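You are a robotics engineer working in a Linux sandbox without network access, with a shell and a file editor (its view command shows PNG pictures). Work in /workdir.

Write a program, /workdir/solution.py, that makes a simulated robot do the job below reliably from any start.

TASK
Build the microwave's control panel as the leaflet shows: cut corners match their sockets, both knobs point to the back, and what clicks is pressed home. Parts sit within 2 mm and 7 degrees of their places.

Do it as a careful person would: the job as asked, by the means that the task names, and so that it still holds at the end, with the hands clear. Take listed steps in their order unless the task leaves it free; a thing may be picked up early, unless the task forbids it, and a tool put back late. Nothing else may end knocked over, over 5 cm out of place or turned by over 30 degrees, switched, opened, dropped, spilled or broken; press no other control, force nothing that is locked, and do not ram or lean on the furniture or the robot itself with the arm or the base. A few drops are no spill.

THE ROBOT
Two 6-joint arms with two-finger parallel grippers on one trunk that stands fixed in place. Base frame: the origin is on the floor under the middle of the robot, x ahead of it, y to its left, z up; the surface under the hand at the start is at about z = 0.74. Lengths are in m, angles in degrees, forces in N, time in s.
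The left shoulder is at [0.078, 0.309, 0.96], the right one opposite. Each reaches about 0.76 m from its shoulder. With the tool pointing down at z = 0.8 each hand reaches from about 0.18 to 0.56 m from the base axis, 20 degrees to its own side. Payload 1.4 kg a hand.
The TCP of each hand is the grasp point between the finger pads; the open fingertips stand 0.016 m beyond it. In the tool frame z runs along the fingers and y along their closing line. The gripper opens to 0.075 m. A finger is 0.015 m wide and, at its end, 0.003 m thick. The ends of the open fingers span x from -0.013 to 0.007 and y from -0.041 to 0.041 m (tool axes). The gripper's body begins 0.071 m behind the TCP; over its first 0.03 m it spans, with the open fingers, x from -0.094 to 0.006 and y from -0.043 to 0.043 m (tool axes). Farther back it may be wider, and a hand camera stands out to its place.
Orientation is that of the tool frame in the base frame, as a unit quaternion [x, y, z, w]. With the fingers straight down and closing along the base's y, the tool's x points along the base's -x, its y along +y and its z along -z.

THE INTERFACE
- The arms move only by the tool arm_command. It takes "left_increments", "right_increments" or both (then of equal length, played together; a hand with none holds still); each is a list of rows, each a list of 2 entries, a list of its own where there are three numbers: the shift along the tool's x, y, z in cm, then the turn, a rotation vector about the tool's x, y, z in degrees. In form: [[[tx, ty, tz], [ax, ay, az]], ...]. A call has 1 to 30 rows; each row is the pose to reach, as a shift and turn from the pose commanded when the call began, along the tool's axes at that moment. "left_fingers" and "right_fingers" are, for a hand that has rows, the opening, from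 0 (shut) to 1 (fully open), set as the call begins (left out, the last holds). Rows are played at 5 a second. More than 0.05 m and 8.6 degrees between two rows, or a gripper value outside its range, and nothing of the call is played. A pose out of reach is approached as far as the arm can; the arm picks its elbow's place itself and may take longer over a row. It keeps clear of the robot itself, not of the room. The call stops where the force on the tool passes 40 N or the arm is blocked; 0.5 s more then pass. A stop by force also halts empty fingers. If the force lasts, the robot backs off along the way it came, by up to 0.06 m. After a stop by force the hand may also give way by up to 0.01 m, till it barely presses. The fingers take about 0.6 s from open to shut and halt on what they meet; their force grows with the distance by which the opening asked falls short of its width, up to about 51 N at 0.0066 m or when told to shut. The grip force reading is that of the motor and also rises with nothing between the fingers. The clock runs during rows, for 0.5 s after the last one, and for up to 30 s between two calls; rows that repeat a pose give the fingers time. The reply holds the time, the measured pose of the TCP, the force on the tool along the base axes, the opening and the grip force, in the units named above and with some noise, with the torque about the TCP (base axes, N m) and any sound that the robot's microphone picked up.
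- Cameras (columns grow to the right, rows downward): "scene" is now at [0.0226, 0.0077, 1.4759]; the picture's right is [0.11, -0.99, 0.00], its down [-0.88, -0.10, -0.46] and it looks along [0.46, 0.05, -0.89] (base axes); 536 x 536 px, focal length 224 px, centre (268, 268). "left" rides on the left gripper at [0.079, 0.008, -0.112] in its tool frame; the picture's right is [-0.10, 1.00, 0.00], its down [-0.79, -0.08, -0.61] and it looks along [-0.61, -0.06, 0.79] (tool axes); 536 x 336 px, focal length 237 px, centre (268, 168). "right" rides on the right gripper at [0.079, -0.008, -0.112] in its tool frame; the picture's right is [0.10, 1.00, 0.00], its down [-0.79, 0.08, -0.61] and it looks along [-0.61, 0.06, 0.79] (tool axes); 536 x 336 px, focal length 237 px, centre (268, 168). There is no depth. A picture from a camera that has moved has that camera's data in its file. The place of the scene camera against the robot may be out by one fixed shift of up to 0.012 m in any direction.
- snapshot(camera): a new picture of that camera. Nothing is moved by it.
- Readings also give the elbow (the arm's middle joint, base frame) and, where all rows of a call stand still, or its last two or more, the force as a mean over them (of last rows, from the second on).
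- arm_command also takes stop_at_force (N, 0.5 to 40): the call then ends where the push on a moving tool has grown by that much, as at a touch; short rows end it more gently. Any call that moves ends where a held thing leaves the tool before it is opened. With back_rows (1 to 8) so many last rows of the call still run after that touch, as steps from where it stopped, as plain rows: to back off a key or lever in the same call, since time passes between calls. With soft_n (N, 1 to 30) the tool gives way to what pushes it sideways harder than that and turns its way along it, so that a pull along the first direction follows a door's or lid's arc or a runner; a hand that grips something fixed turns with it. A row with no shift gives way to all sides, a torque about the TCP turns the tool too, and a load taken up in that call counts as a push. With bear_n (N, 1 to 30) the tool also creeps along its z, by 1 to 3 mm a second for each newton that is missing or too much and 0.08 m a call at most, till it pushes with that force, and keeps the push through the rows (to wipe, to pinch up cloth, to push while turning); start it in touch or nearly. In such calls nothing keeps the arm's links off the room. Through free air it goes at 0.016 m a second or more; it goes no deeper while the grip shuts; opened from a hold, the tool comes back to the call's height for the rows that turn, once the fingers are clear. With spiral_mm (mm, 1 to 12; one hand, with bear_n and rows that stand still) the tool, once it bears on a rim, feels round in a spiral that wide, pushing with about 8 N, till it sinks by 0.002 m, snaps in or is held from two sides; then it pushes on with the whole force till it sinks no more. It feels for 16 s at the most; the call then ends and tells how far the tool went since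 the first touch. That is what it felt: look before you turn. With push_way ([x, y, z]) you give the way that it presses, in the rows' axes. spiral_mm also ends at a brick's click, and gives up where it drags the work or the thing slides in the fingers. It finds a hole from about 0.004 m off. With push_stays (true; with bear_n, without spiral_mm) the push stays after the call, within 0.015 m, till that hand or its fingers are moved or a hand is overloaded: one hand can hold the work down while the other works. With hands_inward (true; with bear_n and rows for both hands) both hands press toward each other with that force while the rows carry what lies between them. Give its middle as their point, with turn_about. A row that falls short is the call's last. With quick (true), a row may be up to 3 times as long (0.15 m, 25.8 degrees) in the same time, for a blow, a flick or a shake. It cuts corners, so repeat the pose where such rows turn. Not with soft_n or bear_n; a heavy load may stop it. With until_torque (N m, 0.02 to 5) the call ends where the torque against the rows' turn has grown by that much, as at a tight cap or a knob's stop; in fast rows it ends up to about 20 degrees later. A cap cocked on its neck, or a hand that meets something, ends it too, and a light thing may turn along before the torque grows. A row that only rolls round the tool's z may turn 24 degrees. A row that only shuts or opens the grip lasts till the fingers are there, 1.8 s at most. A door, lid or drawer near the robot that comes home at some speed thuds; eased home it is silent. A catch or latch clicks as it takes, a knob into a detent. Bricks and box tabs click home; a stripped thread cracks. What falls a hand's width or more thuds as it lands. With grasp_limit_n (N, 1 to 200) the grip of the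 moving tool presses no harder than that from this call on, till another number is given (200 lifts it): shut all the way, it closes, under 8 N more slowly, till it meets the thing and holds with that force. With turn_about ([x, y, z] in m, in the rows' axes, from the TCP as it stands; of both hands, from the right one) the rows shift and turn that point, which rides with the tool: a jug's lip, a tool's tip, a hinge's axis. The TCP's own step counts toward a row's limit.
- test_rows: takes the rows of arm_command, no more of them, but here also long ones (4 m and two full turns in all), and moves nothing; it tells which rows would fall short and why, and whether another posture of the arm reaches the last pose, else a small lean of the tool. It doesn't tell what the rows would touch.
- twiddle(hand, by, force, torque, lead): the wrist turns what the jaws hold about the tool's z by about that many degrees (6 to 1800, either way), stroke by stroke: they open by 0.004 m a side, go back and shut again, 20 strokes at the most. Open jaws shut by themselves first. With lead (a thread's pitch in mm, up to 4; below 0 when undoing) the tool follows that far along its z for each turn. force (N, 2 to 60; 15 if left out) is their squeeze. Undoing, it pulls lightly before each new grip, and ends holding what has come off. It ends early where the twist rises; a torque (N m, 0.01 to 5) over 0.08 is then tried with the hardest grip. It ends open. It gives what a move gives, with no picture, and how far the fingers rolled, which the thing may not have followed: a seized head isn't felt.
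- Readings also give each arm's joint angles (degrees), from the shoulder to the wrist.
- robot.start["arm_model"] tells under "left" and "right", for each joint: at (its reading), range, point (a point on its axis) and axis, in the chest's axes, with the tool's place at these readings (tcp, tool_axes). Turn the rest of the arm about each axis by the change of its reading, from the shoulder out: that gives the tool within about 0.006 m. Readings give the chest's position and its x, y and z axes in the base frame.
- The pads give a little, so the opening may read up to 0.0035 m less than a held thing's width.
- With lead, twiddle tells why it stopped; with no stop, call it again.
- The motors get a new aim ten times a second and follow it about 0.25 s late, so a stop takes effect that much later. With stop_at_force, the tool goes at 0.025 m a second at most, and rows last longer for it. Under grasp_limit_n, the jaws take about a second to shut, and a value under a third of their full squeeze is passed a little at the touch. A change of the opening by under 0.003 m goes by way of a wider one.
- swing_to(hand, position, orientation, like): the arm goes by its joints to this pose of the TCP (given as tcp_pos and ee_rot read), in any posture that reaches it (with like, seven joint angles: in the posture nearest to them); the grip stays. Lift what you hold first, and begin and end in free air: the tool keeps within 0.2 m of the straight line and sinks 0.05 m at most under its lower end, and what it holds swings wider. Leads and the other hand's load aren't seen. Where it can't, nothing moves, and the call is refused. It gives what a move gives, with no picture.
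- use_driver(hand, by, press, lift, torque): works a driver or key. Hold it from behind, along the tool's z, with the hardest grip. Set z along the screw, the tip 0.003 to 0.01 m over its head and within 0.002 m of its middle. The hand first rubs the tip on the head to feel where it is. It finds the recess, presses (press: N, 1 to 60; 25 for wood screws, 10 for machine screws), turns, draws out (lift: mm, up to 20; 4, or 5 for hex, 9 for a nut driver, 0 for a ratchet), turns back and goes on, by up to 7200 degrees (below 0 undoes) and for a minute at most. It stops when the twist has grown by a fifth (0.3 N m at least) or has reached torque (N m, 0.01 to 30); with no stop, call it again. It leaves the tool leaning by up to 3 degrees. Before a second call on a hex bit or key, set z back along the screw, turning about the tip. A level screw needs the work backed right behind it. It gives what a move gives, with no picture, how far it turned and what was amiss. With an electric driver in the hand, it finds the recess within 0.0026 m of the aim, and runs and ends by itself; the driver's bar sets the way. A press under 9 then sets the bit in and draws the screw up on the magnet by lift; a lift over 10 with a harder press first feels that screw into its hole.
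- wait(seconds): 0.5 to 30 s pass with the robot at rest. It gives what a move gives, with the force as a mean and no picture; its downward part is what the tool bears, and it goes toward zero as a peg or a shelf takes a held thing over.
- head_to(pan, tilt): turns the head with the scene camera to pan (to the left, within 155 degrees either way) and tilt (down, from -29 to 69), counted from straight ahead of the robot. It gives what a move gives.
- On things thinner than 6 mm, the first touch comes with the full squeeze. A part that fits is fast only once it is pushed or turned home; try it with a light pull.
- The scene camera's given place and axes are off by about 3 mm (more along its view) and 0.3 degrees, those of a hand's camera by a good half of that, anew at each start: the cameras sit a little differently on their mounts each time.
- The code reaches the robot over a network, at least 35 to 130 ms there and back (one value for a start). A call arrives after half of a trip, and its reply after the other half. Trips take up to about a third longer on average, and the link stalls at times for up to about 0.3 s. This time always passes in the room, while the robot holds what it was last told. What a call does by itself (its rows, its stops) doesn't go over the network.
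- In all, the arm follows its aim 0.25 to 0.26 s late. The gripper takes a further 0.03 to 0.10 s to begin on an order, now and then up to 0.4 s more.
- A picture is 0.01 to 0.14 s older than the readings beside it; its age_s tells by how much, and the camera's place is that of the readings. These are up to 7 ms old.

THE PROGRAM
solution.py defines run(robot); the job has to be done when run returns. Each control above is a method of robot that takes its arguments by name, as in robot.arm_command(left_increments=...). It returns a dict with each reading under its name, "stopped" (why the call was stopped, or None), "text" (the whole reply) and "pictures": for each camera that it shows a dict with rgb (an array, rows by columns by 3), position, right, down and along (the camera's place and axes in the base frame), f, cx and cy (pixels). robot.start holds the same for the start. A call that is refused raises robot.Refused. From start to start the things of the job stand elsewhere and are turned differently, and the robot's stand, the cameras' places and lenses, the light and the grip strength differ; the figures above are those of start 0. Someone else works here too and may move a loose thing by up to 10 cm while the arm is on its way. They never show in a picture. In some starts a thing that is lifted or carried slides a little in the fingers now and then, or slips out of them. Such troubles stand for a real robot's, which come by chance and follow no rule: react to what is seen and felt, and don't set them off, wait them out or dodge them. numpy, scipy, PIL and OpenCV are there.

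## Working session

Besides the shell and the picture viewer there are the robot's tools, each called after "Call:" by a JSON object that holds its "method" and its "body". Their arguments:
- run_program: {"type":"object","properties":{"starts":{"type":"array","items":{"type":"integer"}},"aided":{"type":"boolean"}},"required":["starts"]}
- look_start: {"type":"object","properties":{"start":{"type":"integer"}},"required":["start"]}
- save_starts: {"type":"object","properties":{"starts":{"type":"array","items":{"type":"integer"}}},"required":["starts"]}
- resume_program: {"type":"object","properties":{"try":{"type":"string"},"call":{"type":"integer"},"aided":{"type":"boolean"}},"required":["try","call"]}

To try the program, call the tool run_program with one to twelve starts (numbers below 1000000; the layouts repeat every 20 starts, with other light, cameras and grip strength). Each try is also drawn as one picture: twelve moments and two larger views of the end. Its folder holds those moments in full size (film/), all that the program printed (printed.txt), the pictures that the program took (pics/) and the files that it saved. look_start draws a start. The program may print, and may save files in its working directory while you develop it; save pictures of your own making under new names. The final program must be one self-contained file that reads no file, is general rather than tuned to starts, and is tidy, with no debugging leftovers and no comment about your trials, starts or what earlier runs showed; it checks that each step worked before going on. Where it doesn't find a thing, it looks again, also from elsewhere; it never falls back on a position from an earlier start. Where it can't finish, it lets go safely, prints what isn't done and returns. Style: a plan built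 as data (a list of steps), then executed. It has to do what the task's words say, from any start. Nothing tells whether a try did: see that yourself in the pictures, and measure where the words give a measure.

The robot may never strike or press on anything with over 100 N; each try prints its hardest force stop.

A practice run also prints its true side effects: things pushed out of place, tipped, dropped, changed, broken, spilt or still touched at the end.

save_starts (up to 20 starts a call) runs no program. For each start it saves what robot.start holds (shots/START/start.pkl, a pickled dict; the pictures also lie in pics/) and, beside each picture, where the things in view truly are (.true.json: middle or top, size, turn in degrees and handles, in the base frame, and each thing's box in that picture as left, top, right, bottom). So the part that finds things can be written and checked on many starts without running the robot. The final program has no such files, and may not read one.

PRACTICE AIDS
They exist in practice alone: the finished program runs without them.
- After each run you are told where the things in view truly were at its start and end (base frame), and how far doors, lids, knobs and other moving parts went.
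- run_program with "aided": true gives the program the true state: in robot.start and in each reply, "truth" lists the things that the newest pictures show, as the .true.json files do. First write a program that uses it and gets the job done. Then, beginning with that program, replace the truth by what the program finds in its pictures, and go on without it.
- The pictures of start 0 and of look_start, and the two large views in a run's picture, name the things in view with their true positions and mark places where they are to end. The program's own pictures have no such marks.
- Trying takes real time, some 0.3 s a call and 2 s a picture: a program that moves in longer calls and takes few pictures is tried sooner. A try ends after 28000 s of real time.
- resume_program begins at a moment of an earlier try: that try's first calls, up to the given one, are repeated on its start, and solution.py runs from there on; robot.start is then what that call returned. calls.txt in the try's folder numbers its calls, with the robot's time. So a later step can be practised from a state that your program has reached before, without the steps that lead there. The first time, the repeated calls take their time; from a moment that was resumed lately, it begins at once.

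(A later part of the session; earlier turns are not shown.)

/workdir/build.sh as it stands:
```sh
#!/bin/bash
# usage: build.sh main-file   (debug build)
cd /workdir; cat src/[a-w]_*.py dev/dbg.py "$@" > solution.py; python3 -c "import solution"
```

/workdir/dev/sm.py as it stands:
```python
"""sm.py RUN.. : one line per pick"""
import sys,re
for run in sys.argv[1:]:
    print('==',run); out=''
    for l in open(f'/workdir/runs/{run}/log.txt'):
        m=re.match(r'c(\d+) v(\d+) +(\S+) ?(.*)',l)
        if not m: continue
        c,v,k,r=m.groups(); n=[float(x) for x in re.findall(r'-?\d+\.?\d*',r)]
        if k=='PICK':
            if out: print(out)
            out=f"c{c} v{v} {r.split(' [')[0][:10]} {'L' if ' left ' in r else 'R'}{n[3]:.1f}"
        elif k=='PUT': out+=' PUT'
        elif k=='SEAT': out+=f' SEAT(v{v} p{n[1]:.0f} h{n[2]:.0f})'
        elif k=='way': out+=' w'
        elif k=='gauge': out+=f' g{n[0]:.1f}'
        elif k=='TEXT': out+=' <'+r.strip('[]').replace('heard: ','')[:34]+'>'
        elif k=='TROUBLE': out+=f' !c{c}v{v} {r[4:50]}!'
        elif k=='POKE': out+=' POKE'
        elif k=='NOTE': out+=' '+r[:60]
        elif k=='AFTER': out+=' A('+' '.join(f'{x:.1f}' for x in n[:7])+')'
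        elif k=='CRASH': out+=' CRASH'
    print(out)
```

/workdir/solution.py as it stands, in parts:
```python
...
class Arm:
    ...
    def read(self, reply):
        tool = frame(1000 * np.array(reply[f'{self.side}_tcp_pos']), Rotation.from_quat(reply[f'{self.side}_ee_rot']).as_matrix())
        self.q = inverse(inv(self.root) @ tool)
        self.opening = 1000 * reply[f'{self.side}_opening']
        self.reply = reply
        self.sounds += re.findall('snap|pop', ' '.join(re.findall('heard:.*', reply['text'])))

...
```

Call:
{"method": "run_program", "body": {"starts": [238,258,278,269,279,240,256,257,241,242,243,244]}}

```text
start 238: the program ran to its end; ended at 1080 s after 864 calls; force stops 0; side effects: none; picture: runs/052_start238/film.png
truly, at the start (base frame, m): power selector middle [0.48, 0.47, 0.758], turned 130.0 degrees; clockwork timer middle [0.564, 0.352, 0.758], turned 108.0 degrees; stop keycap middle [0.484, -0.167, 0.751], turned 156.0 degrees; start keycap middle [0.382, -0.138, 0.751], turned -7.0 degrees; door plunger middle [0.363, -0.027, 0.756], turned -145.0 degrees; display module middle [0.391, 0.097, 0.749], turned 86.0 degrees; relay middle [0.33, 0.275, 0.748], turned 82.0 degrees; buzzer middle [0.416, 0.17, 0.747], turned 18.0 degrees; line fuse middle [0.42, 0.381, 0.755], turned -50.0 degrees; microswitch middle [0.671, 0.029, 0.748], turned 11.0 degrees; microswitch middle [0.321, -0.284, 0.748], turned 159.0 degrees; fascia middle [0.611, 0.071, 0.748], turned -88.0 degrees; display bezel middle [0.412, -0.21, 0.746], turned 169.0 degrees; small knob middle [0.432, -0.135, 0.749], turned -5.0 degrees; large knob middle [0.573, -0.19, 0.749], turned -156.0 degrees; grooved block middle [0.42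, 0.381, 0.747], turned -50.0 degrees
truly, at the end (base frame, m): power selector middle [0.505, 0.124, 0.774], turned -90.0 degrees; clockwork timer middle [0.505, 0.066, 0.774], turned -90.0 degrees; stop keycap middle [0.505, 0.006, 0.777], turned -90.0 degrees; door plunger middle [0.505, -0.046, 0.772], turned -90.0 degrees; display module middle [0.505, 0.194, 0.765], turned -91.0 degrees; fascia middle [0.505, 0.08, 0.772], turned -90.0 degrees; display bezel middle [0.505, 0.194, 0.783], turned 89.0 degrees; small knob middle [0.505, 0.124, 0.79], turned -88.0 degrees; large knob middle [0.505, 0.066, 0.79], turned -90.0 degrees; grooved block middle [0.42, 0.381, 0.747], turned -50.0 degrees
The panel is built.

start 258: the program ran to its end; ended at 1078 s after 851 calls; force stops 0; side effects: none; picture: runs/052_start258/film.png
truly, at the start (base frame, m): power selector middle [0.48, 0.47, 0.758], turned 130.0 degrees; clockwork timer middle [0.564, 0.352, 0.758], turned 108.0 degrees; stop keycap middle [0.484, -0.167, 0.751], turned 156.0 degrees; start keycap middle [0.382, -0.138, 0.751], turned -7.0 degrees; door plunger middle [0.363, -0.027, 0.756], turned -145.0 degrees; display module middle [0.391, 0.097, 0.749], turned 86.0 degrees; relay middle [0.33, 0.275, 0.748], turned 82.0 degrees; buzzer middle [0.416, 0.17, 0.747], turned 18.0 degrees; line fuse middle [0.42, 0.381, 0.755], turned -50.0 degrees; microswitch middle [0.671, 0.029, 0.748], turned 11.0 degrees; microswitch middle [0.321, -0.284, 0.748], turned 159.0 degrees; fascia middle [0.611, 0.071, 0.748], turned -88.0 degrees; display bezel middle [0.412, -0.21, 0.746], turned 169.0 degrees; small knob middle [0.432, -0.135, 0.749], turned -5.0 degrees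; large knob middle [0.573, -0.19, 0.749], turned -156.0 degrees; grooved block middle [0.42, 0.381, 0.747], turned -50.0 degrees
truly, at the end (base frame, m): power selector middle [0.505, 0.124, 0.774], turned -90.0 degrees; clockwork timer middle [0.505, 0.066, 0.774], turned -90.0 degrees; stop keycap middle [0.505, 0.006, 0.777], turned -90.0 degrees; start keycap middle [0.505, -0.018, 0.777], turned 90.0 degrees; door plunger middle [0.505, -0.046, 0.772], turned -90.0 degrees; display module middle [0.505, 0.194, 0.765], turned -91.0 degrees; fascia middle [0.505, 0.08, 0.772], turned -90.0 degrees; display bezel middle [0.505, 0.194, 0.783], turned 89.0 degrees; small knob middle [0.505, 0.124, 0.79], turned -88.0 degrees; large knob middle [0.505, 0.066, 0.79], turned -90.0 degrees; grooved block middle [0.42, 0.381, 0.747], turned -50.0 degrees
The panel is built.

start 278: the program ran to its end; ended at 1058 s after 828 calls; force stops 0; side effects: none; picture: runs/052_start278/film.png
truly, at the start (base frame, m): power selector middle [0.48, 0.47, 0.758], turned 130.0 degrees; clockwork timer middle [0.564, 0.352, 0.758], turned 108.0 degrees; stop keycap middle [0.484, -0.167, 0.751], turned 156.0 degrees; start keycap middle [0.382, -0.138, 0.751], turned -7.0 degrees; door plunger middle [0.363, -0.027, 0.756], turned -145.0 degrees; display module middle [0.391, 0.097, 0.749], turned 86.0 degrees; relay middle [0.33, 0.275, 0.748], turned 82.0 degrees; buzzer middle [0.416, 0.17, 0.747], turned 18.0 degrees; line fuse middle [0.42, 0.381, 0.755], turned -50.0 degrees; microswitch middle [0.671, 0.029, 0.748], turned 11.0 degrees; microswitch middle [0.321, -0.284, 0.748], turned 159.0 degrees; fascia middle [0.611, 0.071,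 0.748], turned -88.0 degrees; display bezel middle [0.412, -0.21, 0.746], turned 169.0 degrees; small knob middle [0.432, -0.135, 0.749], turned -5.0 degrees; large knob middle [0.573, -0.19, 0.749], turned -156.0 degrees; grooved block middle [0.42, 0.381, 0.747], turned -50.0 degrees
truly, at the end (base frame, m): power selector middle [0.505, 0.124, 0.774], turned -90.0 degrees; clockwork timer middle [0.505, 0.066, 0.774], turned -90.0 degrees; stop keycap middle [0.505, 0.006, 0.777], turned -90.0 degrees; start keycap middle [0.505, -0.018, 0.777], turned 90.0 degrees; door plunger middle [0.505, -0.046, 0.772], turned -90.0 degrees; display module middle [0.505, 0.194, 0.765], turned -91.0 degrees; fascia middle [0.505, 0.08, 0.772], turned -90.0 degrees; display bezel middle [0.505, 0.194, 0.783], turned 90.0 degrees; small knob middle [0.505, 0.124, 0.79], turned -90.0 degrees; large knob middle [0.505, 0.066, 0.79], turned -90.0 degrees; grooved block middle [0.42, 0.381, 0.747], turned -50.0 degrees
The panel is built.

start 269: the program ran to its end; ended at 1033 s after 812 calls; force stops 0; side effects: none; picture: runs/052_start269/film.png
truly, at the start (base frame, m): power selector middle [0.488, 0.436, 0.758], turned 77.0 degrees; clockwork timer middle [0.581, 0.277, 0.758], turned 0.0 degrees; stop keycap middle [0.391, -0.269, 0.751], turned -37.0 degrees; start keycap middle [0.435, 0.085, 0.751], turned -52.0 degrees; door plunger middle [0.496, -0.31, 0.756], turned -51.0 degrees; display module middle [0.279, 0.244, 0.749], turned -93.0 degrees; relay middle [0.347, 0.353, 0.748], turned -176.0 degrees; buzzer middle [0.575, 0.066, 0.747], turned -25.0 degrees; line fuse middle [0.405, 0.161, 0.755], turned -65.0 degrees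; microswitch middle [0.565, -0.077, 0.748], turned 159.0 degrees; microswitch middle [0.704, -0.247, 0.748], turned 179.0 degrees; fascia middle [0.654, -0.048, 0.748], turned 86.0 degrees; display bezel middle [0.38, -0.113, 0.746], turned 112.0 degrees; small knob middle [0.65, -0.264, 0.749], turned -155.0 degrees; large knob middle [0.783, -0.246, 0.749], turned -65.0 degrees; grooved block middle [0.405, 0.161, 0.747], turned -65.0 degrees
truly, at the end (base frame, m): power selector middle [0.505, 0.024, 0.774], turned -90.0 degrees; clockwork timer middle [0.505, -0.034, 0.774], turned -90.0 degrees; stop keycap middle [0.505, -0.094, 0.777], turned 90.0 degrees; door plunger middle [0.505, -0.146, 0.772], turned 90.0 degrees; display module middle [0.505, 0.094, 0.765], turned -89.0 degrees; fascia middle [0.505, -0.02, 0.772], turned -90.0 degrees; display bezel middle [0.505, 0.094, 0.783], turned 90.0 degrees; small knob middle [0.505, 0.024, 0.79], turned -93.0 degrees; large knob middle [0.505, -0.034, 0.79], turned -90.0 degrees
The panel is built.

start 279: the program ran to its end; ended at 1223 s after 965 calls; force stops 0; side effects: none; picture: runs/052_start279/film.png
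truly, at the start (base frame, m): power selector middle [0.546, 0.329, 0.758], turned -46.0 degrees; clockwork timer middle [0.414, 0.081, 0.758], turned -140.0 degrees; stop keycap middle [0.409, -0.344, 0.751], turned -97.0 degrees; start keycap middle [0.503, -0.305, 0.751], turned 81.0 degrees; door plunger middle [0.744, -0.329, 0.756], turned -62.0 degrees; display module middle [0.764, 0.272, 0.749], turned 111.0 degrees; relay middle [0.525, 0.426, 0.748], turned 30.0 degrees; buzzer middle [0.397, 0.375, 0.747], turned 124.0 degrees; line fuse middle [0.4, 0.226, 0.755], turned -120.0 degrees; microswitch middle [0.449, -0.137, 0.748], turned 173.0 degrees; microswitch middle [0.634, -0.373, 0.748], turned -159.0 degrees; fascia middle [0.645, -0.062, 0.748], turned -94.0 degrees; display bezel middle [0.417, -0.195, 0.746], turned -46.0 degrees; small knob middle [0.394, -0.477, 0.749], turned 103.0 degrees; large knob middle [0.464, -0.028, 0.749], turned 154.0 degrees; grooved block middle [0.4, 0.226, 0.747], turned -120.0 degrees
truly, at the end (base frame, m): clockwork timer middle [0.555, -0.034, 0.774], turned -90.0 degrees; stop keycap middle [0.555, -0.094, 0.777], turned -90.0 degrees; start keycap middle [0.555, -0.118, 0.777], turned 90.0 degrees; door plunger middle [0.555, -0.146, 0.772], turned 90.0 degrees; fascia middle [0.555, -0.02, 0.772], turned -90.0 degrees; small knob middle [0.555, 0.024, 0.79], turned -90.0 degrees; large knob middle [0.555, -0.034, 0.79], turned -90.0 degrees; grooved block middle [0.4, 0.226, 0.747], turned -120.0 degrees
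The panel is built.

start 240: the program ran to its end; ended at 1159 s after 918 calls; force stops 0; side effects: none; picture: runs/052_start240/film.png
truly, at the start (base frame, m): power selector middle [0.571, 0.163, 0.758], turned -176.0 degrees; clockwork timer middle [0.347, 0.347, 0.758], turned -66.0 degrees; stop keycap middle [0.683, 0.011, 0.751], turned 75.0 degrees; start keycap middle [0.553, -0.163, 0.751], turned 163.0 degrees; door plunger middle [0.375, -0.255, 0.756], turned -137.0 degrees; display module middle [0.496, 0.216, 0.749], turned -107.0 degrees; relay middle [0.37, 0.099, 0.748], turned -9.0 degrees; buzzer middle [0.342, 0.18, 0.747], turned -49.0 degrees; line fuse middle [0.502, 0.342, 0.755], turned -62.0 degrees; microswitch middle [0.49, -0.234, 0.748], turned 51.0 degrees; microswitch middle [0.383, -0.164, 0.748], turned -18.0 degrees; fascia middle [0.618, -0.048, 0.748], turned -90.0 degrees; display bezel middle [0.754, -0.238, 0.746], turned -159.0 degrees; small knob middle [0.278, -0.018, 0.749], turned -98.0 degrees; large knob middle [0.547, -0.353, 0.749], turned -42.0 degrees; grooved block middle [0.502, 0.342, 0.747], turned -62.0 degrees
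truly, at the end (base frame, m): clockwork timer middle [0.505, -0.034, 0.774], turned -90.0 degrees; stop keycap middle [0.505, -0.094, 0.777], turned 90.0 degrees; door plunger middle [0.505, -0.146, 0.772], turned -90.0 degrees; fascia middle [0.505, -0.02, 0.772], turned -90.0 degrees; display bezel middle [0.505, 0.094, 0.783], turned -90.0 degrees; small knob middle [0.505, 0.024, 0.79], turned -89.0 degrees; large knob middle [0.505, -0.034, 0.79], turned -91.0 degrees; grooved block middle [0.502, 0.342, 0.747], turned -62.0 degrees
The panel is built.

start 256: the program ran to its end; ended at 1234 s after 934 calls; force stops 0; side effects: none; picture: runs/052_start256/film.png
truly, at the start (base frame, m): power selector middle [0.41, -0.072, 0.758], turned -161.0 degrees; clockwork timer middle [0.617, 0.231, 0.758], turned 46.0 degrees; stop keycap middle [0.267, -0.358, 0.751], turned 10.0 degrees; start keycap middle [0.628, -0.348, 0.751], turned -94.0 degrees; door plunger middle [0.564, -0.348, 0.756], turned 87.0 degrees; display module middle [0.524, 0.18, 0.749], turned -176.0 degrees; relay middle [0.418, -0.207, 0.748], turned -87.0 degrees; buzzer middle [0.338, 0.061, 0.747], turned 93.0 degrees; line fuse middle [0.326, 0.11, 0.755], turned -66.0 degrees; microswitch middle [0.578, 0.02, 0.748], turned 179.0 degrees; microswitch middle [0.707, -0.315, 0.748], turned 135.0 degrees; fascia middle [0.675, -0.111, 0.748], turned 92.0 degrees; small knob middle [0.382, -0.156, 0.749], turned 23.0 degrees; large knob middle [0.512, -0.42, 0.749], turned -148.0 degrees; grooved block middle [0.326, 0.11, 0.747], turned -66.0 degrees
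truly, at the end (base frame, m): power selector middle [0.505, -0.026, 0.774], turned -90.0 degrees; clockwork timer middle [0.505, -0.084, 0.774], turned -90.0 degrees; start keycap middle [0.505, -0.168, 0.777], turned -90.0 degrees; door plunger middle [0.505, -0.196, 0.772], turned 90.0 degrees; display module middle [0.505, 0.044, 0.765], turned -90.0 degrees; relay middle [0.505, 0.004, 0.765], turned -89.0 degrees; line fuse middle [0.505, -0.052, 0.765], turned -90.0 degrees; microswitch middle [0.505, -0.144, 0.764], turned -90.0 degrees; fascia middle [0.505, -0.07, 0.772], turned -90.0 degrees; display bezel middle [0.505, 0.044, 0.783], turned 90.0 degrees; small knob middle [0.505, -0.026, 0.79], turned -91.0 degrees; large knob middle [0.505, -0.084, 0.79], turned -90.0 degrees
The panel is built.

start 257: the program ran to its end; ended at 950 s after 784 calls; force stops 0; side effects: none; picture: runs/052_start257/film.png
truly, at the start (base frame, m): power selector middle [0.375, 0.084, 0.758], turned -132.0 degrees; clockwork timer middle [0.368, 0.013, 0.758], turned -47.0 degrees; stop keycap middle [0.425, -0.274, 0.751], turned -88.0 degrees; start keycap middle [0.597, -0.304, 0.751], turned -47.0 degrees; door plunger middle [0.579, -0.423, 0.756], turned 39.0 degrees; display module middle [0.211, 0.137, 0.749], turned -44.0 degrees; relay middle [0.389, 0.413, 0.748], turned 60.0 degrees; buzzer middle [0.596, 0.428, 0.747], turned -13.0 degrees; microswitch middle [0.739, -0.157, 0.748], turned -158.0 degrees; microswitch middle [0.661, -0.198, 0.748], turned 147.0 degrees; fascia middle [0.597, -0.101, 0.748], turned -87.0 degrees; display bezel middle [0.374, -0.119, 0.746], turned 67.0 degrees; small knob middle [0.556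, -0.365, 0.749], turned -8.0 degrees; large knob middle [0.446, -0.043, 0.749], turned 166.0 degrees
truly, at the end (base frame, m): power selector middle [0.505, 0.024, 0.774], turned -90.0 degrees; clockwork timer middle [0.505, -0.034, 0.774], turned -90.0 degrees; stop keycap middle [0.505, -0.094, 0.777], turned -90.0 degrees; start keycap middle [0.505, -0.118, 0.777], turned 90.0 degrees; door plunger middle [0.505, -0.146, 0.772], turned 90.0 degrees; display module middle [0.505, 0.094, 0.765], turned -90.0 degrees; fascia middle [0.505, -0.02, 0.772], turned -90.0 degrees; display bezel middle [0.505, 0.094, 0.783], turned 89.0 degrees; small knob middle [0.505, 0.024, 0.79], turned -92.0 degrees; large knob middle [0.505, -0.034, 0.79], turned -91.0 degrees; grooved block middle [0.522, 0.319, 0.747], turned -51.0 degrees
The panel is built.

start 241: the program ran to its end; ended at 1112 s after 887 calls; force stops 0; side effects: none; picture: runs/052_start241/film.png
truly, at the start (base frame, m): power selector middle [0.739, 0.31, 0.758], turned -87.0 degrees; clockwork timer middle [0.361, 0.357, 0.758], turned -127.0 degrees; stop keycap middle [0.637, -0.177, 0.751], turned 109.0 degrees; start keycap middle [0.636, -0.116, 0.751], turned 101.0 degrees; door plunger middle [0.468, -0.323, 0.756], turned -58.0 degrees; display module middle [0.609, 0.07, 0.749], turned 29.0 degrees; relay middle [0.634, 0.254, 0.748], turned -80.0 degrees; line fuse middle [0.437, 0.363, 0.755], turned -99.0 degrees; microswitch middle [0.434, 0.234, 0.748], turned 2.0 degrees; microswitch middle [0.324, -0.117, 0.748], turned 61.0 degrees; fascia middle [0.303, 0.139, 0.748], turned -96.0 degrees; display bezel middle [0.371, -0.334, 0.746], turned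 -47.0 degrees; small knob middle [0.419, -0.084, 0.749], turned 23.0 degrees; large knob middle [0.548, -0.3, 0.749], turned 56.0 degrees; grooved block middle [0.437, 0.363, 0.747], turned -99.0 degrees
truly, at the end (base frame, m): power selector middle [0.505, 0.124, 0.774], turned -90.0 degrees; clockwork timer middle [0.505, 0.066, 0.774], turned -90.0 degrees; stop keycap middle [0.505, 0.006, 0.777], turned -90.0 degrees; door plunger middle [0.505, -0.046, 0.772], turned 90.0 degrees; display module middle [0.505, 0.194, 0.765], turned -89.0 degrees; fascia middle [0.505, 0.08, 0.772], turned -90.0 degrees; display bezel middle [0.505, 0.194, 0.783], turned -91.0 degrees; small knob middle [0.505, 0.124, 0.79], turned -91.0 degrees; large knob middle [0.505, 0.066, 0.79], turned -89.0 degrees; grooved block middle [0.437, 0.364, 0.747], turned -99.0 degrees
The panel is built.

start 242: the program ran to its end; ended at 1124 s after 889 calls; force stops 0; side effects: none; picture: runs/052_start242/film.png
truly, at the start (base frame, m): power selector middle [0.297, 0.167, 0.758], turned 12.0 degrees; clockwork timer middle [0.411, 0.229, 0.758], turned 58.0 degrees; stop keycap middle [0.377, -0.269, 0.751], turned -53.0 degrees; start keycap middle [0.415, 0.025, 0.751], turned 166.0 degrees; door plunger middle [0.37, -0.063, 0.756], turned 32.0 degrees; display module middle [0.402, 0.104, 0.749], turned -37.0 degrees; relay middle [0.558, 0.412, 0.748], turned 81.0 degrees; buzzer middle [0.507, 0.426, 0.747], turned 16.0 degrees; line fuse middle [0.323, 0.266, 0.755], turned -89.0 degrees; microswitch middle [0.399, 0.172, 0.748], turned -67.0 degrees; microswitch middle [0.367, -0.188, 0.748], turned 90.0 degrees; fascia middle [0.621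, 0.063, 0.748], turned 109.0 degrees; display bezel middle [0.334, -0.374, 0.746], turned -95.0 degrees; small knob middle [0.571, -0.238, 0.749], turned 119.0 degrees; large knob middle [0.421, -0.147, 0.749], turned -10.0 degrees; grooved block middle [0.323, 0.266, 0.747], turned -89.0 degrees
truly, at the end (base frame, m): clockwork timer middle [0.505, 0.016, 0.774], turned -90.0 degrees; stop keycap middle [0.505, -0.044, 0.777], turned 90.0 degrees; start keycap middle [0.505, -0.068, 0.777], turned -90.0 degrees; door plunger middle [0.505, -0.096, 0.772], turned 90.0 degrees; fascia middle [0.505, 0.03, 0.772], turned -90.0 degrees; display bezel middle [0.505, 0.144, 0.783], turned -90.0 degrees; small knob middle [0.505, 0.074, 0.79], turned -90.0 degrees; large knob middle [0.505, 0.016, 0.79], turned -91.0 degrees; grooved block middle [0.323, 0.265, 0.747], turned -89.0 degrees
The panel is built.

start 243: the program ran to its end; ended at 1132 s after 889 calls; force stops 0; side effects: none; picture: runs/052_start243/film.png
truly, at the start (base frame, m): power selector middle [0.325, 0.011, 0.758], turned -114.0 degrees; clockwork timer middle [0.407, 0.306, 0.758], turned -129.0 degrees; stop keycap middle [0.633, -0.349, 0.751], turned 137.0 degrees; start keycap middle [0.368, -0.239, 0.751], turned -176.0 degrees; door plunger middle [0.391, -0.536, 0.756], turned -100.0 degrees; display module middle [0.424, -0.003, 0.749], turned -70.0 degrees; relay middle [0.587, 0.196, 0.748], turned 83.0 degrees; line fuse middle [0.475, 0.155, 0.755], turned -83.0 degrees; microswitch middle [0.574, -0.373, 0.748], turned -161.0 degrees; microswitch middle [0.515, -0.482, 0.748], turned -34.0 degrees; fascia middle [0.607, -0.038, 0.748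], turned -87.0 degrees; display bezel middle [0.451, -0.499, 0.746], turned -91.0 degrees; small knob middle [0.585, -0.438, 0.749], turned 148.0 degrees; large knob middle [0.57, -0.314, 0.749], turned -56.0 degrees; grooved block middle [0.475, 0.155, 0.747], turned -83.0 degrees
truly, at the end (base frame, m): power selector middle [0.505, -0.026, 0.774], turned -90.0 degrees; clockwork timer middle [0.505, -0.084, 0.774], turned -90.0 degrees; stop keycap middle [0.505, -0.144, 0.777], turned -90.0 degrees; start keycap middle [0.505, -0.168, 0.777], turned -90.0 degrees; door plunger middle [0.505, -0.196, 0.772], turned 90.0 degrees; microswitch middle [0.505, -0.168, 0.764], turned -90.0 degrees; microswitch middle [0.505, -0.144, 0.764], turned 90.0 degrees; fascia middle [0.505, -0.07, 0.772], turned -90.0 degrees; display bezel middle [0.505, 0.044, 0.783], turned -90.0 degrees; small knob middle [0.505, -0.026, 0.79], turned -90.0 degrees; large knob middle [0.505, -0.084, 0.79], turned -90.0 degrees
The panel is built.

start 244: the program ran to its end; ended at 1239 s after 939 calls; force stops 0; side effects: none; picture: runs/052_start244/film.png
truly, at the start (base frame, m): power selector middle [0.586, 0.086, 0.758], turned 175.0 degrees; clockwork timer middle [0.484, 0.159, 0.758], turned -168.0 degrees; stop keycap middle [0.361, -0.302, 0.751], turned -20.0 degrees; start keycap middle [0.388, -0.225, 0.751], turned -125.0 degrees; door plunger middle [0.597, -0.453, 0.756], turned -49.0 degrees; display module middle [0.571, 0.236, 0.749], turned 45.0 degrees; relay middle [0.347, 0.018, 0.748], turned -96.0 degrees; buzzer middle [0.569, 0.358, 0.747], turned 25.0 degrees; line fuse middle [0.411, 0.185, 0.755], turned -66.0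 degrees; microswitch middle [0.487, -0.336, 0.748], turned 76.0 degrees; microswitch middle [0.361, -0.151, 0.748], turned -27.0 degrees; fascia middle [0.618, -0.12, 0.748], turned -94.0 degrees; display bezel middle [0.583, -0.377, 0.746], turned 121.0 degrees; small knob middle [0.467, -0.455, 0.749], turned 102.0 degrees; large knob middle [0.412, -0.012, 0.749], turned -95.0 degrees; grooved block middle [0.411, 0.185, 0.747], turned -66.0 degrees
truly, at the end (base frame, m): power selector middle [0.505, -0.026, 0.774], turned -90.0 degrees; door plunger middle [0.505, -0.196, 0.772], turned 90.0 degrees; display module middle [0.505, 0.044, 0.765], turned -89.0 degrees; fascia middle [0.505, -0.07, 0.772], turned -90.0 degrees; display bezel middle [0.505, 0.044, 0.783], turned 90.0 degrees; small knob middle [0.505, -0.026, 0.79], turned -91.0 degrees; large knob middle [0.505, -0.084, 0.79], turned -91.0 degrees; grooved block middle [0.411, 0.185, 0.747], turned -66.0 degrees
The panel is built.
```

```bash
cd /workdir && python3 dev/sm.py runs/052_* 2>&1 | cut -c1-220 | head -90
```

```text
== runs/052_start238
Traceback (most recent call last):
  File "/workdir/dev/sm.py", line 5, in <module>
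    for l in open(f'/workdir/runs/{run}/log.txt'):
             ~~~~^^^^^^^^^^^^^^^^^^^^^^^^^^^^^^^^
FileNotFoundError: [Errno 2] No such file or directory: '/workdir/runs/runs/052_start238/log.txt'
```

```bash
cd /workdir && python3 dev/sm.py $(ls runs | grep ^052) 2>&1 | cut -c1-200 | head -90
```

```text
== 052_start238
c139 v40 fuse L1.0 PUT
c159 v46 fuse L0.0 table -1.30 SEAT(v51 p16 h-2) lay -0.17 0.10 -1.67 A(1.0 -0.2 -1.6 0.1 0.9 -0.0 0.1) centre width 31.00 -1.86 A(1.0 -0.9 0.0 2.0 -0.6 -0.0 -0.0) POKE <snap> A(1.0 -0.0 -0.0 0.0 -0.5
c219 v60 buzzer L0.0 SEAT(v65 p17 h-31) w <snap>
c245 v67 relay L0.0 SEAT(v72 p18 h-92) w <snap>
c275 v74 display mo L0.6 SEAT(v79 p9 h88) w <snap>
c307 v82 timer L0.7 SEAT(v87 p16 h-92) w A(1.0 0.1 0.6 0.2 1.3 0.1 0.8)
c354 v92 selector L0.8 SEAT(v97 p9 h-92) w A(1.0 0.5 0.0 1.8 0.3 -3.5 0.2)
c387 v101 microswitc R7.9 PUT
c414 v107 microswitc R0.4 PUT
c440 v113 microswitc R1.0 SEAT(v118 p30 h88) w w <snap>
c487 v124 microswitc R0.0 SEAT(v129 p19 h-2) w <snap>
c518 v131 door plung R0.0 SEAT(v136 p16 h88) w A(1.0 0.2 -0.1 0.6 -0.3 -0.6 0.1)
c546 v140 start keyc R0.0 SEAT(v145 p16 h88) w A(1.0 -0.1 -0.6 0.5 -1.1 1.7 0.9)
c576 v149 stop keyca R0.0 SEAT(v154 p23 h88) w A(1.0 -0.2 -0.2 1.1 -0.7 2.1 0.6) A(2.0 0.2 0.5 0.0 0.8 -0.9 -1.3) A(2.0 -0.4 0.0 1.3 0.6 -0.2 -0.1) A(2.0 0.1 -0.8 -0.4 -1.2 -0.3 -0.4) A(1.0 -0.0 0.2 0
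c643 v167 fascia L1.0 PUT
c664 v173 fascia L0.0 SEAT(v178 p16 h-92) w <snap>
c693 v181 bezel R1.0 PUT
c715 v187 bezel L0.0 PUT
c736 v193 bezel L0.2 SEAT(v198 p29 h-2) w <snap>
c771 v200 small knob R0.9 SEAT(v205 p43 h-1) w w <snap> A(1.0 0.0 0.1 0.8 0.3 -1.9 0.2)
c818 v213 large knob R0.2 SEAT(v219 p31 h-1) w <snap> A(1.0 0.3 0.1 0.8 0.1 -0.2 -0.1) A(2.0 0.0 -0.2 1.3 0.9 -1.5 -0.3) A(1.0 -0.5 -0.0 1.3 1.7 -0.8 -0.2)
== 052_start240
c143 v41 fuse L1.0 PUT
c165 v47 fuse L0.0 table -0.67 SEAT(v52 p23 h-1) lay -0.04 -0.73 -1.63 A(1.0 0.1 0.9 4.8 -0.6 0.0 0.0) centre width 31.40 1.09 A(1.0 0.1 -0.3 4.4 -0.6 -0.0 -0.2) POKE <snap> A(1.0 0.0 -0.5 0.0 0.1 0.0
c226 v61 buzzer R0.0 PUT
c257 v67 buzzer R0.0 SEAT(v72 p17 h-62) w <snap>
c292 v74 relay L0.0 SEAT(v79 p14 h-91) w <snap>
c321 v83 display mo L0.0 SEAT(v88 p16 h-91) w <snap>
c347 v90 timer L0.5 SEAT(v95 p36 h-91) w A(1.0 -0.0 -0.4 0.1 1.2 1.1 -0.8)
c381 v100 selector L1.0 PUT
c404 v106 selector L0.0 SEAT(v111 p22 h-91) w A(1.0 0.2 0.4 0.6 1.4 0.3 -0.6)
c444 v116 microswitc R0.0 SEAT(v121 p17 h89) w <snap>
c476 v123 microswitc R0.0 SEAT(v128 p17 h89) w <snap>
c509 v131 door plung R0.0 SEAT(v136 p16 h89) w A(1.0 0.2 -0.4 0.5 -0.7 -0.3 -0.5)
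c541 v141 start keyc R0.9 SEAT(v146 p31 h89) w slid [1 0 -5 0 -1 0] 0.68 g-19.0 w w g-21.4 w !c597v156 start keycap does not go in! set down 0.04 0.20 PUT
c608 v157 start keyc R0.4 !c611v158 start keycap lies another way round!
c612 v158 start keyc R0.0 SEAT(v163 p17 h89) w A(1.0 0.3 0.1 1.1 0.2 -1.9 0.1)
c643 v167 stop keyca L6.0 slid [1 2 0 3 0 0] 0.56 PUT
c670 v173 stop keyca R0.0 SEAT(v178 p16 h89) w A(1.0 0.2 0.2 0.9 -0.8 -1.3 0.5) A(2.0 0.2 0.2 -0.3 1.2 -0.1 -0.6) A(2.0 -0.1 0.6 0.3 1.4 -0.4 -0.6) A(2.0 0.2 -0.5 0.1 -0.4 -0.5 0.5) A(1.0 0.1 -0.3 1.1
c729 v190 fascia R1.0 PUT
c755 v196 fascia R0.0 SEAT(v201 p16 h89) w <snap>
c784 v204 bezel R5.0 PUT
c811 v210 bezel L0.0 SEAT(v215 p23 h-91) w <snap>
c839 v217 small knob L0.9 SEAT(v222 p24 h-60) w <snap> A(1.0 0.4 -0.4 0.6 1.2 0.8 0.7)
c871 v226 large knob R0.0 SEAT(v231 p17 h-2) w <snap> A(1.0 0.6 0.1 0.2 -0.0 -0.4 -1.2) A(2.0 0.0 -0.1 1.2 0.6 -1.0 0.7) A(2.0 0.3 -0.6 1.3 0.3 -1.2 -1.1)
== 052_start241
c141 v40 fuse L1.0 PUT
c161 v46 fuse L0.0 table -0.62 SEAT(v51 p16 h-1) lay -0.13 -0.69 -1.52 A(1.0 -0.0 0.3 4.7 0.4 0.0 0.1) centre width 31.20 1.20 A(1.0 0.0 -0.2 4.6 -0.1 -0.0 0.0) POKE <snap> A(1.0 0.1 0.1 -0.1 0.2 0.0 
c211 v59 buzzer L0.0 SEAT(v64 p18 h-90) w <snap>
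c238 v66 relay L0.2 SEAT(v71 p30 h-1) w <snap>
c267 v73 display mo L1.2 SEAT(v78 p42 h-90) w <snap>
c301 v80 timer L1.2 SEAT(v85 p7 h90) w A(1.0 0.4 0.6 -1.2 1.7 -0.7 -0.2)
c333 v89 selector L2.7 PUT
c359 v95 selector L0.1 SEAT(v100 p17 h-90) w A(1.0 0.1 -0.1 0.2 0.4 -1.3 -0.3)
c393 v104 microswitc L0.0 SEAT(v109 p24 h-0) w <snap>
c421 v111 microswitc R0.0 SEAT(v116 p16 h-1) w <snap>
c448 v118 door plung R0.0 SEAT(v123 p14 h89) w A(1.0 -0.4 0.1 1.3 0.0 2.0 0.1)
c478 v127 start keyc R1.2 PUT
c510 v134 start keyc R0.0 SEAT(v139 p23 h89) w A(1.0 -0.0 0.8 0.1 1.1 -0.2 -0.4)
c541 v143 stop keyca R1.2 PUT
c562 v149 stop keyca R0.0 SEAT(v154 p22 h89) w slid [1 0 -7 0 -1 0] 0.71 g-21.1 w slid [1 0 2 0 -2 0] 0.54 w w !c632v165 stop keycap does not go in! set down 0.12 0.24 PUT slid [-3 0 6 0 8 0] 0.83
c643 v166 stop keyca R0.6 SEAT(v171 p30 h89) w A(1.0 -0.1 -0.4 0.8 0.3 2.4 -0.7) A(2.0 0.0 0.4 0.1 0.7 -0.6 -0.4) A(2.0 -0.2 0.1 1.3 0.3 -0.2 0.5) A(2.0 -0.2 1.0 0.1 1.6 1.5 0.6) A(1.0 -0.3 -0.6 -0.4 
c704 v183 fascia L0.0 SEAT(v188 p16 h-90) w <snap>
c735 v191 bezel R1.0 PUT
c758 v197 bezel L0.0 SEAT(v202 p23 h-1) w <snap>
c793 v204 small knob R0.9 SEAT(v209 p43 h-1) w <snap> A(1.0 -0.0 0.1 1.0 -0.3 -1.2 -2.2)
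c824 v212 large knob R1.0 PUT
c848 v218 large knob R0.2 SEAT(v223 p31 h-1) w <snap> A(1.0 0.1 0.1 0.6 0.2 0.1 0.1) A(2.0 0.2 -0.3 1.4 0.8 -0.5 -1.6) A(1.0 -0.3 0.1 1.2 1.6 -0.9 -0.5)
== 052_start242
c147 v41 fuse L1.0 PUT
c167 v47 fuse L0.0 table -2.08 PUT
c188 v53 fuse L0.0 table -1.40 SEAT(v58 p15 h-1) lay 0.17 0.10 -1.68 A(1.0 0.2 2.3 0.0 -1.0 0.0 -0.0) centre width 31.00 -1.85 A(1.0 -0.1 0.3 4.4 0.2 -0.0 -0.0) POKE <snap> A(1.0 0.1 0.6 0.1 -0.2 0.0 
c242 v66 buzzer L0.0 SEAT(v71 p25 h-1) w <snap>
c269 v73 relay L0.0 SEAT(v78 p17 h-90) <stopped in row 18 (left hand): the> !c284v78 left arm was stopped: stopped in row 18 (left ! realigned [-0.05 -0.02 0.02 -0.00 -0.00 -0.05] search relay [475.04
c310 v84 relay L3.0 set down 87.54 31.26 PUT search relay [444.90 277.93 6.74] 3 [444.17 278.10 7.08] 1.9
c354 v96 relay L0.0 SEAT(v101 p17 h-91) w <snap>
c390 v104 display mo L0.0 SEAT(v109 p16 h-90) w <snap>
c416 v111 timer L0.0 SEAT(v116 p23 h-90) w A(1.0 0.1 0.6 0.1 0.7 0.7 -0.5)
c456 v121 selector L0.3 SEAT(v126 p7 h-90) w A(1.0 0.3 0.2 0.9 1.2 -1.8 -0.1)
c490 v130 microswitc L0.4 SEAT(v135 p31 h-91) w <snap>
c525 v137 microswitc R0.0 SEAT(v142 p16 h-1) w <snap>
c557 v144 door plung R0.0 SEAT(v149 p16 h89) w A(1.0 0.3 -0.3 0.8 -0.8 -0.3 0.8)
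c586 v153 start keyc R0.0 SEAT(v158 p17 h89) w A(1.0 -0.3 -0.1 1.2 -0.5 2.6 -1.7)
c615 v162 stop keyca R0.0 SEAT(v167 p16 h90) w A(1.0 -0.3 -0.1 1.0 -0.2 1.6 -0.6) A(2.0 0.6 0.1 0.6 0.3 -0.8 -0.5) A(2.0 -0.2 -0.2 0.8 0.8 -0.9 -0.6) A(2.0 0.0 -0.3 0.3 -0.4 -0.2 0.7) A(1.0 -0.2 -0.6 
c674 v179 fascia L1.0 PUT
c700 v186 fascia L0.0 SEAT(v191 p16 h-90) slid [0 0 -3 0 3 0] 0.78 w <snap>
c732 v194 bezel R1.0 PUT
c756 v200 bezel L0.0 SEAT(v205 p23 h-91) w <snap>
c785 v207 small knob R1.0 PUT
```

```bash
cd /workdir && for r in $(ls runs | grep ^052); do echo "== $r"; grep -h "Taking up\|While\|Giving\|Not done" runs/$r/printed.txt | cut -c1-200; done; cat dev/x_drop.py
```

```text
== 052_start238
== 052_start240
== 052_start241
== 052_start242
== 052_start243
== 052_start244
== 052_start256
== 052_start257
== 052_start258
== 052_start269
== 052_start278
== 052_start279


DBG['budget'] = 1500
real_seat, dropped = seat, set()
luck = np.random.default_rng()
def seat(bench, hold, step, goal):
    if step in dropped or luck.random() > CHANCE:
        dropped.add(step)
        return real_seat(bench, hold, step, goal)
    dropped.add(step)
    arm = hold.arm
    for _ in range(30):
        where = bench.board @ frame([luck.uniform(-45, 45), luck.uniform(-42, 22), 0]) @ inv(bench.board) @ goal @ frame(yaw=luck.uniform(-25, 25) * (1 if step.kind is not FASCIA else 0.2))
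        where = raised(where, luck.uniform(14, 30) - terrain_of(bench).clearance(where, foot_points(step.kind)))
        if arm.leeway(where @ inv(arm.in_hand)) > 3: break
    travel(arm, where @ inv(arm.in_hand), terrain_of(bench))
    note('NOTE DROP', step.kind.name, gap(bench.board, where))
    arm.grip(min(75, arm.opening + 14))
    lost = arm.pose @ arm.in_hand
    rise(arm, 40)
    arm.grip(0)
    bench.forget(arm.held, frame([*luck.normal(size=2) * 10, 0]) @ lost); arm.held = None
    raise Trouble('dropped on purpose')
CHANCE = 0.3
def run(robot):
    bench = Bench(robot)
    global print
    real, print = print, lambda *a: note('PRINT', *a)
    try:
        take_bearings(bench)
        look_around(bench)
        for step in PLAN:
            try: carry_out(bench, step)
            except Trouble as t: real('FAILED ' + step.kind.name); note('NOTE FAILED', step.kind.name); break
        withdraw(bench)
    except Exception as e:
        import traceback
        note('CRASH', traceback.format_exc())
        real('CRASH ' + repr(e)[:100])
```

```bash
cd /workdir && for r in $(ls runs | grep ^052); do echo "== $r"; grep -h "TROUBLE" runs/$r/log.txt | cut -c1-200; done
```

```text
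== 052_start238
== 052_start240
c597 v156 TROUBLE the start keycap does not go in
c611 v158 TROUBLE the start keycap lies another way round
== 052_start241
c632 v165 TROUBLE the stop keycap does not go in
== 052_start242
c284 v78 TROUBLE the left arm was stopped: stopped in row 18 (left hand): the held thing left the tool; the commanded pose is now the measured one
== 052_start243
c684 v182 TROUBLE the right arm was stopped: stopped in row 5 (right hand): the held thing left the tool; the commanded pose is now the measured one
== 052_start244
c408 v105 TROUBLE the selector is not where it was
== 052_start256
c512 v129 TROUBLE the door plunger is not where it was
c708 v182 TROUBLE the right arm was stopped: stopped in row 7 (right hand): the held thing left the tool; the commanded pose is now the measured one
== 052_start257
== 052_start258
== 052_start269
== 052_start278
c212 v60 TROUBLE the buzzer is not where it was
== 052_start279
```

```bash
cd /workdir && ./build.sh dev/x_drop.py && python3 -c "import ast;ast.parse(open('solution.py').read())"
```

```text
(no output)
```

Call:
{"method": "run_program", "body": {"starts": [1,5,7,10,12,14], "aided": true}}

```text
start 1: the program ran to its end; ended at 1486 s after 1201 calls; force stops 0; side effects: none; picture: runs/053_start1/film.png
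truly, at the start (base frame, m): power selector middle [0.739, 0.31, 0.758], turned -87.0 degrees; clockwork timer middle [0.361, 0.357, 0.758], turned -127.0 degrees; stop keycap middle [0.637, -0.177, 0.751], turned 109.0 degrees; start keycap middle [0.636, -0.116, 0.751], turned 101.0 degrees; door plunger middle [0.468, -0.323, 0.756], turned -58.0 degrees; display module middle [0.609, 0.07, 0.749], turned 29.0 degrees; relay middle [0.634, 0.254, 0.748], turned -80.0 degrees; buzzer middle [0.476, 0.297, 0.747], turned -93.0 degrees; line fuse middle [0.437, 0.363, 0.755], turned -99.0 degrees; microswitch middle [0.434, 0.234, 0.748], turned 2.0 degrees; microswitch middle [0.324, -0.117, 0.748], turned 61.0 degrees; fascia middle [0.303, 0.139, 0.748], turned -96.0 degrees; display bezel middle [0.371, -0.334, 0.746], turned -47.0 degrees; small knob middle [0.419, -0.084, 0.749], turned 23.0 degrees; large knob middle [0.548, -0.3, 0.749], turned 56.0 degrees; grooved block middle [0.437, 0.363, 0.747], turned -99.0 degrees
truly, at the end (base frame, m): power selector middle [0.505, 0.124, 0.774], turned -90.0 degrees; clockwork timer middle [0.505, 0.066, 0.774], turned -90.0 degrees; stop keycap middle [0.505, 0.006, 0.777], turned -90.0 degrees; start keycap middle [0.505, -0.018, 0.777], turned 90.0 degrees; door plunger middle [0.505, -0.046, 0.772], turned 90.0 degrees; display module middle [0.505, 0.194, 0.765], turned -90.0 degrees; fascia middle [0.505, 0.08, 0.772], turned -90.0 degrees; display bezel middle [0.505, 0.194, 0.783], turned -90.0 degrees; small knob middle [0.505, 0.124, 0.79], turned -91.0 degrees; large knob middle [0.505, 0.066, 0.79], turned -90.0 degrees; grooved block middle [0.437, 0.363, 0.747], turned -99.0 degrees

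start 5: the program ran to its end; ended at 1497 s after 1166 calls; force stops 0; side effects: none; picture: runs/053_start5/film.png
truly, at the start (base frame, m): power selector middle [0.48, 0.428, 0.758], turned -166.0 degrees; clockwork timer middle [0.592, 0.364, 0.758], turned 51.0 degrees; stop keycap middle [0.699, -0.183, 0.751], turned -22.0 degrees; start keycap middle [0.42, -0.146, 0.751], turned 23.0 degrees; door plunger middle [0.546, -0.408, 0.756], turned 108.0 degrees; display module middle [0.463, 0.137, 0.749], turned -173.0 degrees; relay middle [0.28, 0.28, 0.748], turned -125.0 degrees; buzzer middle [0.482, 0.226, 0.747], turned 80.0 degrees; line fuse middle [0.523, 0.317, 0.755], turned -114.0 degrees; microswitch middle [0.381, 0.217, 0.748], turned 62.0 degrees; microswitch middle [0.414, -0.091, 0.748], turned 59.0 degrees; fascia middle [0.67, 0.12, 0.748], turned 101.0 degrees; display bezel middle [0.444, 0.012, 0.746], turned 150.0 degrees; small knob middle [0.474, -0.152, 0.749], turned 52.0 degrees; large knob middle [0.571, -0.275, 0.749], turned 84.0 degrees; grooved block middle [0.523, 0.317, 0.747], turned -114.0 degrees
truly, at the end (base frame, m): stop keycap middle [0.555, -0.044, 0.777], turned 90.0 degrees; start keycap middle [0.555, -0.068, 0.777], turned 89.0 degrees; door plunger middle [0.555, -0.096, 0.772], turned -90.0 degrees; fascia middle [0.555, 0.03, 0.772], turned -90.0 degrees; display bezel middle [0.555, 0.144, 0.783], turned -89.0 degrees; small knob middle [0.555, 0.074, 0.79], turned -89.0 degrees; large knob middle [0.555, 0.016, 0.79], turned -89.0 degrees; grooved block middle [0.523, 0.317, 0.747], turned -114.0 degrees

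start 7: the program ran to its end; ended at 1419 s after 1094 calls; force stops 0; side effects: none; picture: runs/053_start7/film.png
truly, at the start (base frame, m): power selector middle [0.411, 0.013, 0.758], turned 33.0 degrees; clockwork timer middle [0.547, 0.222, 0.758], turned -45.0 degrees; stop keycap middle [0.395, -0.086, 0.751], turned -157.0 degrees; start keycap middle [0.433, -0.267, 0.751], turned -130.0 degrees; door plunger middle [0.231, -0.306, 0.756], turned -40.0 degrees; display module middle [0.563, 0.406, 0.749], turned -96.0 degrees; relay middle [0.62, 0.369, 0.748], turned -107.0 degrees; buzzer middle [0.631, 0.247, 0.747], turned -157.0 degrees; line fuse middle [0.552, 0.292, 0.755], turned -105.0 degrees; microswitch middle [0.424, -0.384, 0.748], turned -156.0 degrees; microswitch middle [0.311, -0.07, 0.748], turned 83.0 degrees; fascia middle [0.635, -0.014, 0.748], turned -89.0 degrees; display bezel middle [0.597, -0.393, 0.746], turned 40.0 degrees; small knob middle [0.422, -0.544, 0.749], turned -165.0 degrees; large knob middle [0.498, -0.292, 0.749], turned 16.0 degrees; grooved block middle [0.552, 0.292, 0.747], turned -105.0 degrees
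truly, at the end (base frame, m): clockwork timer middle [0.505, -0.034, 0.774], turned -90.0 degrees; stop keycap middle [0.505, -0.094, 0.777], turned -90.0 degrees; start keycap middle [0.505, -0.118, 0.777], turned -90.0 degrees; door plunger middle [0.505, -0.146, 0.772], turned 90.0 degrees; fascia middle [0.505, -0.02, 0.772], turned -90.0 degrees; display bezel middle [0.505, 0.094, 0.783], turned 90.0 degrees; small knob middle [0.505, 0.024, 0.79], turned -90.0 degrees; large knob middle [0.505, -0.034, 0.79], turned -90.0 degrees

start 10: the program ran to its end; ended at 1867 s after 1427 calls; force stops 0; side effects: none; picture: runs/053_start10/film.png
truly, at the start (base frame, m): power selector middle [0.472, 0.392, 0.758], turned 90.0 degrees; clockwork timer middle [0.603, 0.246, 0.758], turned -158.0 degrees; stop keycap middle [0.704, -0.157, 0.751], turned 142.0 degrees; start keycap middle [0.429, -0.456, 0.751], turned 124.0 degrees; door plunger middle [0.478, -0.391, 0.756], turned -8.0 degrees; display module middle [0.636, 0.136, 0.749], turned 78.0 degrees; relay middle [0.394, 0.039, 0.748], turned 63.0 degrees; buzzer middle [0.309, 0.21, 0.747], turned 110.0 degrees; line fuse middle [0.383, 0.239, 0.755], turned -99.0 degrees; microswitch middle [0.372, -0.119, 0.748], turned 149.0 degrees; microswitch middle [0.228, -0.146, 0.748], turned -42.0 degrees; fascia middle [0.63, -0.078, 0.748], turned -90.0 degrees; display bezel middle [0.308, -0.343, 0.746], turned 6.0 degrees; small knob middle [0.512, -0.28, 0.749], turned -62.0 degrees; large knob middle [0.435, -0.282, 0.749], turned -48.0 degrees; grooved block middle [0.383, 0.239, 0.747], turned -99.0 degrees
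truly, at the end (base frame, m): power selector middle [0.505, 0.024, 0.774], turned -90.0 degrees; clockwork timer middle [0.505, -0.034, 0.774], turned -90.0 degrees; stop keycap middle [0.505, -0.094, 0.777], turned 90.0 degrees; start keycap middle [0.505, -0.118, 0.777], turned 90.0 degrees; door plunger middle [0.505, -0.146, 0.772], turned 90.0 degrees; display module middle [0.505, 0.094, 0.765], turned -89.0 degrees; relay middle [0.505, 0.054, 0.765], turned -90.0 degrees; buzzer middle [0.505, -0.07, 0.763], turned 16.0 degrees; line fuse middle [0.505, -0.002, 0.765], turned 90.0 degrees; microswitch middle [0.505, -0.094, 0.764], turned -90.0 degrees; microswitch middle [0.505, -0.118, 0.764], turned 90.0 degrees; fascia middle [0.505, -0.02, 0.772], turned -90.0 degrees; display bezel middle [0.505, 0.094, 0.783], turned 90.0 degrees; small knob middle [0.505, 0.024, 0.79], turned -91.0 degrees; large knob middle [0.505, -0.034, 0.79], turned -90.0 degrees

start 12: the program ran to its end; ended at 1933 s after 1501 calls; force stops 0; side effects: cp fascia is still touched; picture: runs/053_start12/film.png
truly, at the start (base frame, m): power selector middle [0.653, 0.36, 0.758], turned -29.0 degrees; clockwork timer middle [0.65, 0.296, 0.758], turned -98.0 degrees; stop keycap middle [0.405, -0.279, 0.751], turned -68.0 degrees; start keycap middle [0.548, -0.208, 0.751], turned -116.0 degrees; door plunger middle [0.28, -0.031, 0.756], turned 99.0 degrees; display module middle [0.36, 0.419, 0.749], turned 68.0 degrees; relay middle [0.464, 0.5, 0.748], turned 169.0 degrees; buzzer middle [0.6, 0.418, 0.747], turned 170.0 degrees; line fuse middle [0.369, 0.348, 0.755], turned -75.0 degrees; microswitch middle [0.318, 0.15, 0.748], turned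 78.0 degrees; microswitch middle [0.26, 0.025, 0.748], turned -102.0 degrees; fascia middle [0.624, 0.06, 0.748], turned -78.0 degrees; display bezel middle [0.385, 0.15, 0.746], turned -171.0 degrees; small knob middle [0.334, -0.082, 0.749], turned -130.0 degrees; large knob middle [0.605, -0.168, 0.749], turned -13.0 degrees; grooved block middle [0.369, 0.348, 0.747], turned -75.0 degrees
truly, at the end (base frame, m): power selector middle [0.505, 0.124, 0.773], turned -90.0 degrees; clockwork timer middle [0.505, 0.066, 0.774], turned -90.0 degrees; start keycap middle [0.505, -0.018, 0.777], turned 90.0 degrees; door plunger middle [0.505, -0.046, 0.772], turned 90.0 degrees; display module middle [0.505, 0.194, 0.765], turned -90.0 degrees; relay middle [0.505, 0.154, 0.765], turned -90.0 degrees; fascia middle [0.508, 0.064, 0.799], turned -90.0 degrees; display bezel middle [0.295, 0.133, 0.746], turned 146.0 degrees; small knob middle [0.334, -0.082, 0.749], turned -130.0 degrees; large knob middle [0.605, -0.168, 0.749], turned -13.0 degrees; grooved block middle [0.369, 0.348, 0.747], turned -75.0 degrees; leaflet middle [0.822, 0.114, 0.873], turned -93.0 degrees
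CRASH RuntimeError('budget')

start 14: the program ran to its end; ended at 1509 s after 1118 calls; force stops 0; side effects: none; picture: runs/053_start14/film.png
truly, at the start (base frame, m): power selector middle [0.276, 0.195, 0.758], turned 127.0 degrees; clockwork timer middle [0.692, 0.434, 0.758], turned 170.0 degrees; stop keycap middle [0.519, -0.166, 0.751], turned 131.0 degrees; start keycap middle [0.391, -0.056, 0.751], turned 125.0 degrees; door plunger middle [0.485, -0.104, 0.756], turned -73.0 degrees; display module middle [0.289, 0.441, 0.749], turned -62.0 degrees; relay middle [0.726, 0.365, 0.748], turned -68.0 degrees; buzzer middle [0.394, 0.128, 0.747], turned 172.0 degrees; line fuse middle [0.475, 0.466, 0.755], turned -96.0 degrees; microswitch middle [0.261, -0.211, 0.748], turned 29.0 degrees; fascia middle [0.43, 0.349, 0.748], turned -176.0 degrees; display bezel middle [0.407, 0.075, 0.746], turned -15.0 degrees; small knob middle [0.23, 0.066, 0.749], turned -28.0 degrees; large knob middle [0.334, 0.002, 0.749], turned -172.0 degrees; grooved block middle [0.475, 0.466, 0.747], turned -96.0 degrees
truly, at the end (base frame, m): stop keycap middle [0.505, 0.056, 0.777], turned 90.0 degrees; start keycap middle [0.505, 0.032, 0.777], turned -90.0 degrees; door plunger middle [0.505, 0.004, 0.772], turned 90.0 degrees; fascia middle [0.505, 0.13, 0.772], turned -90.0 degrees; display bezel middle [0.505, 0.244, 0.783], turned -90.0 degrees; small knob middle [0.505, 0.174, 0.79], turned -90.0 degrees; large knob middle [0.505, 0.116, 0.79], turned -90.0 degrees; grooved block middle [0.475, 0.466, 0.747], turned -96.0 degrees
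```

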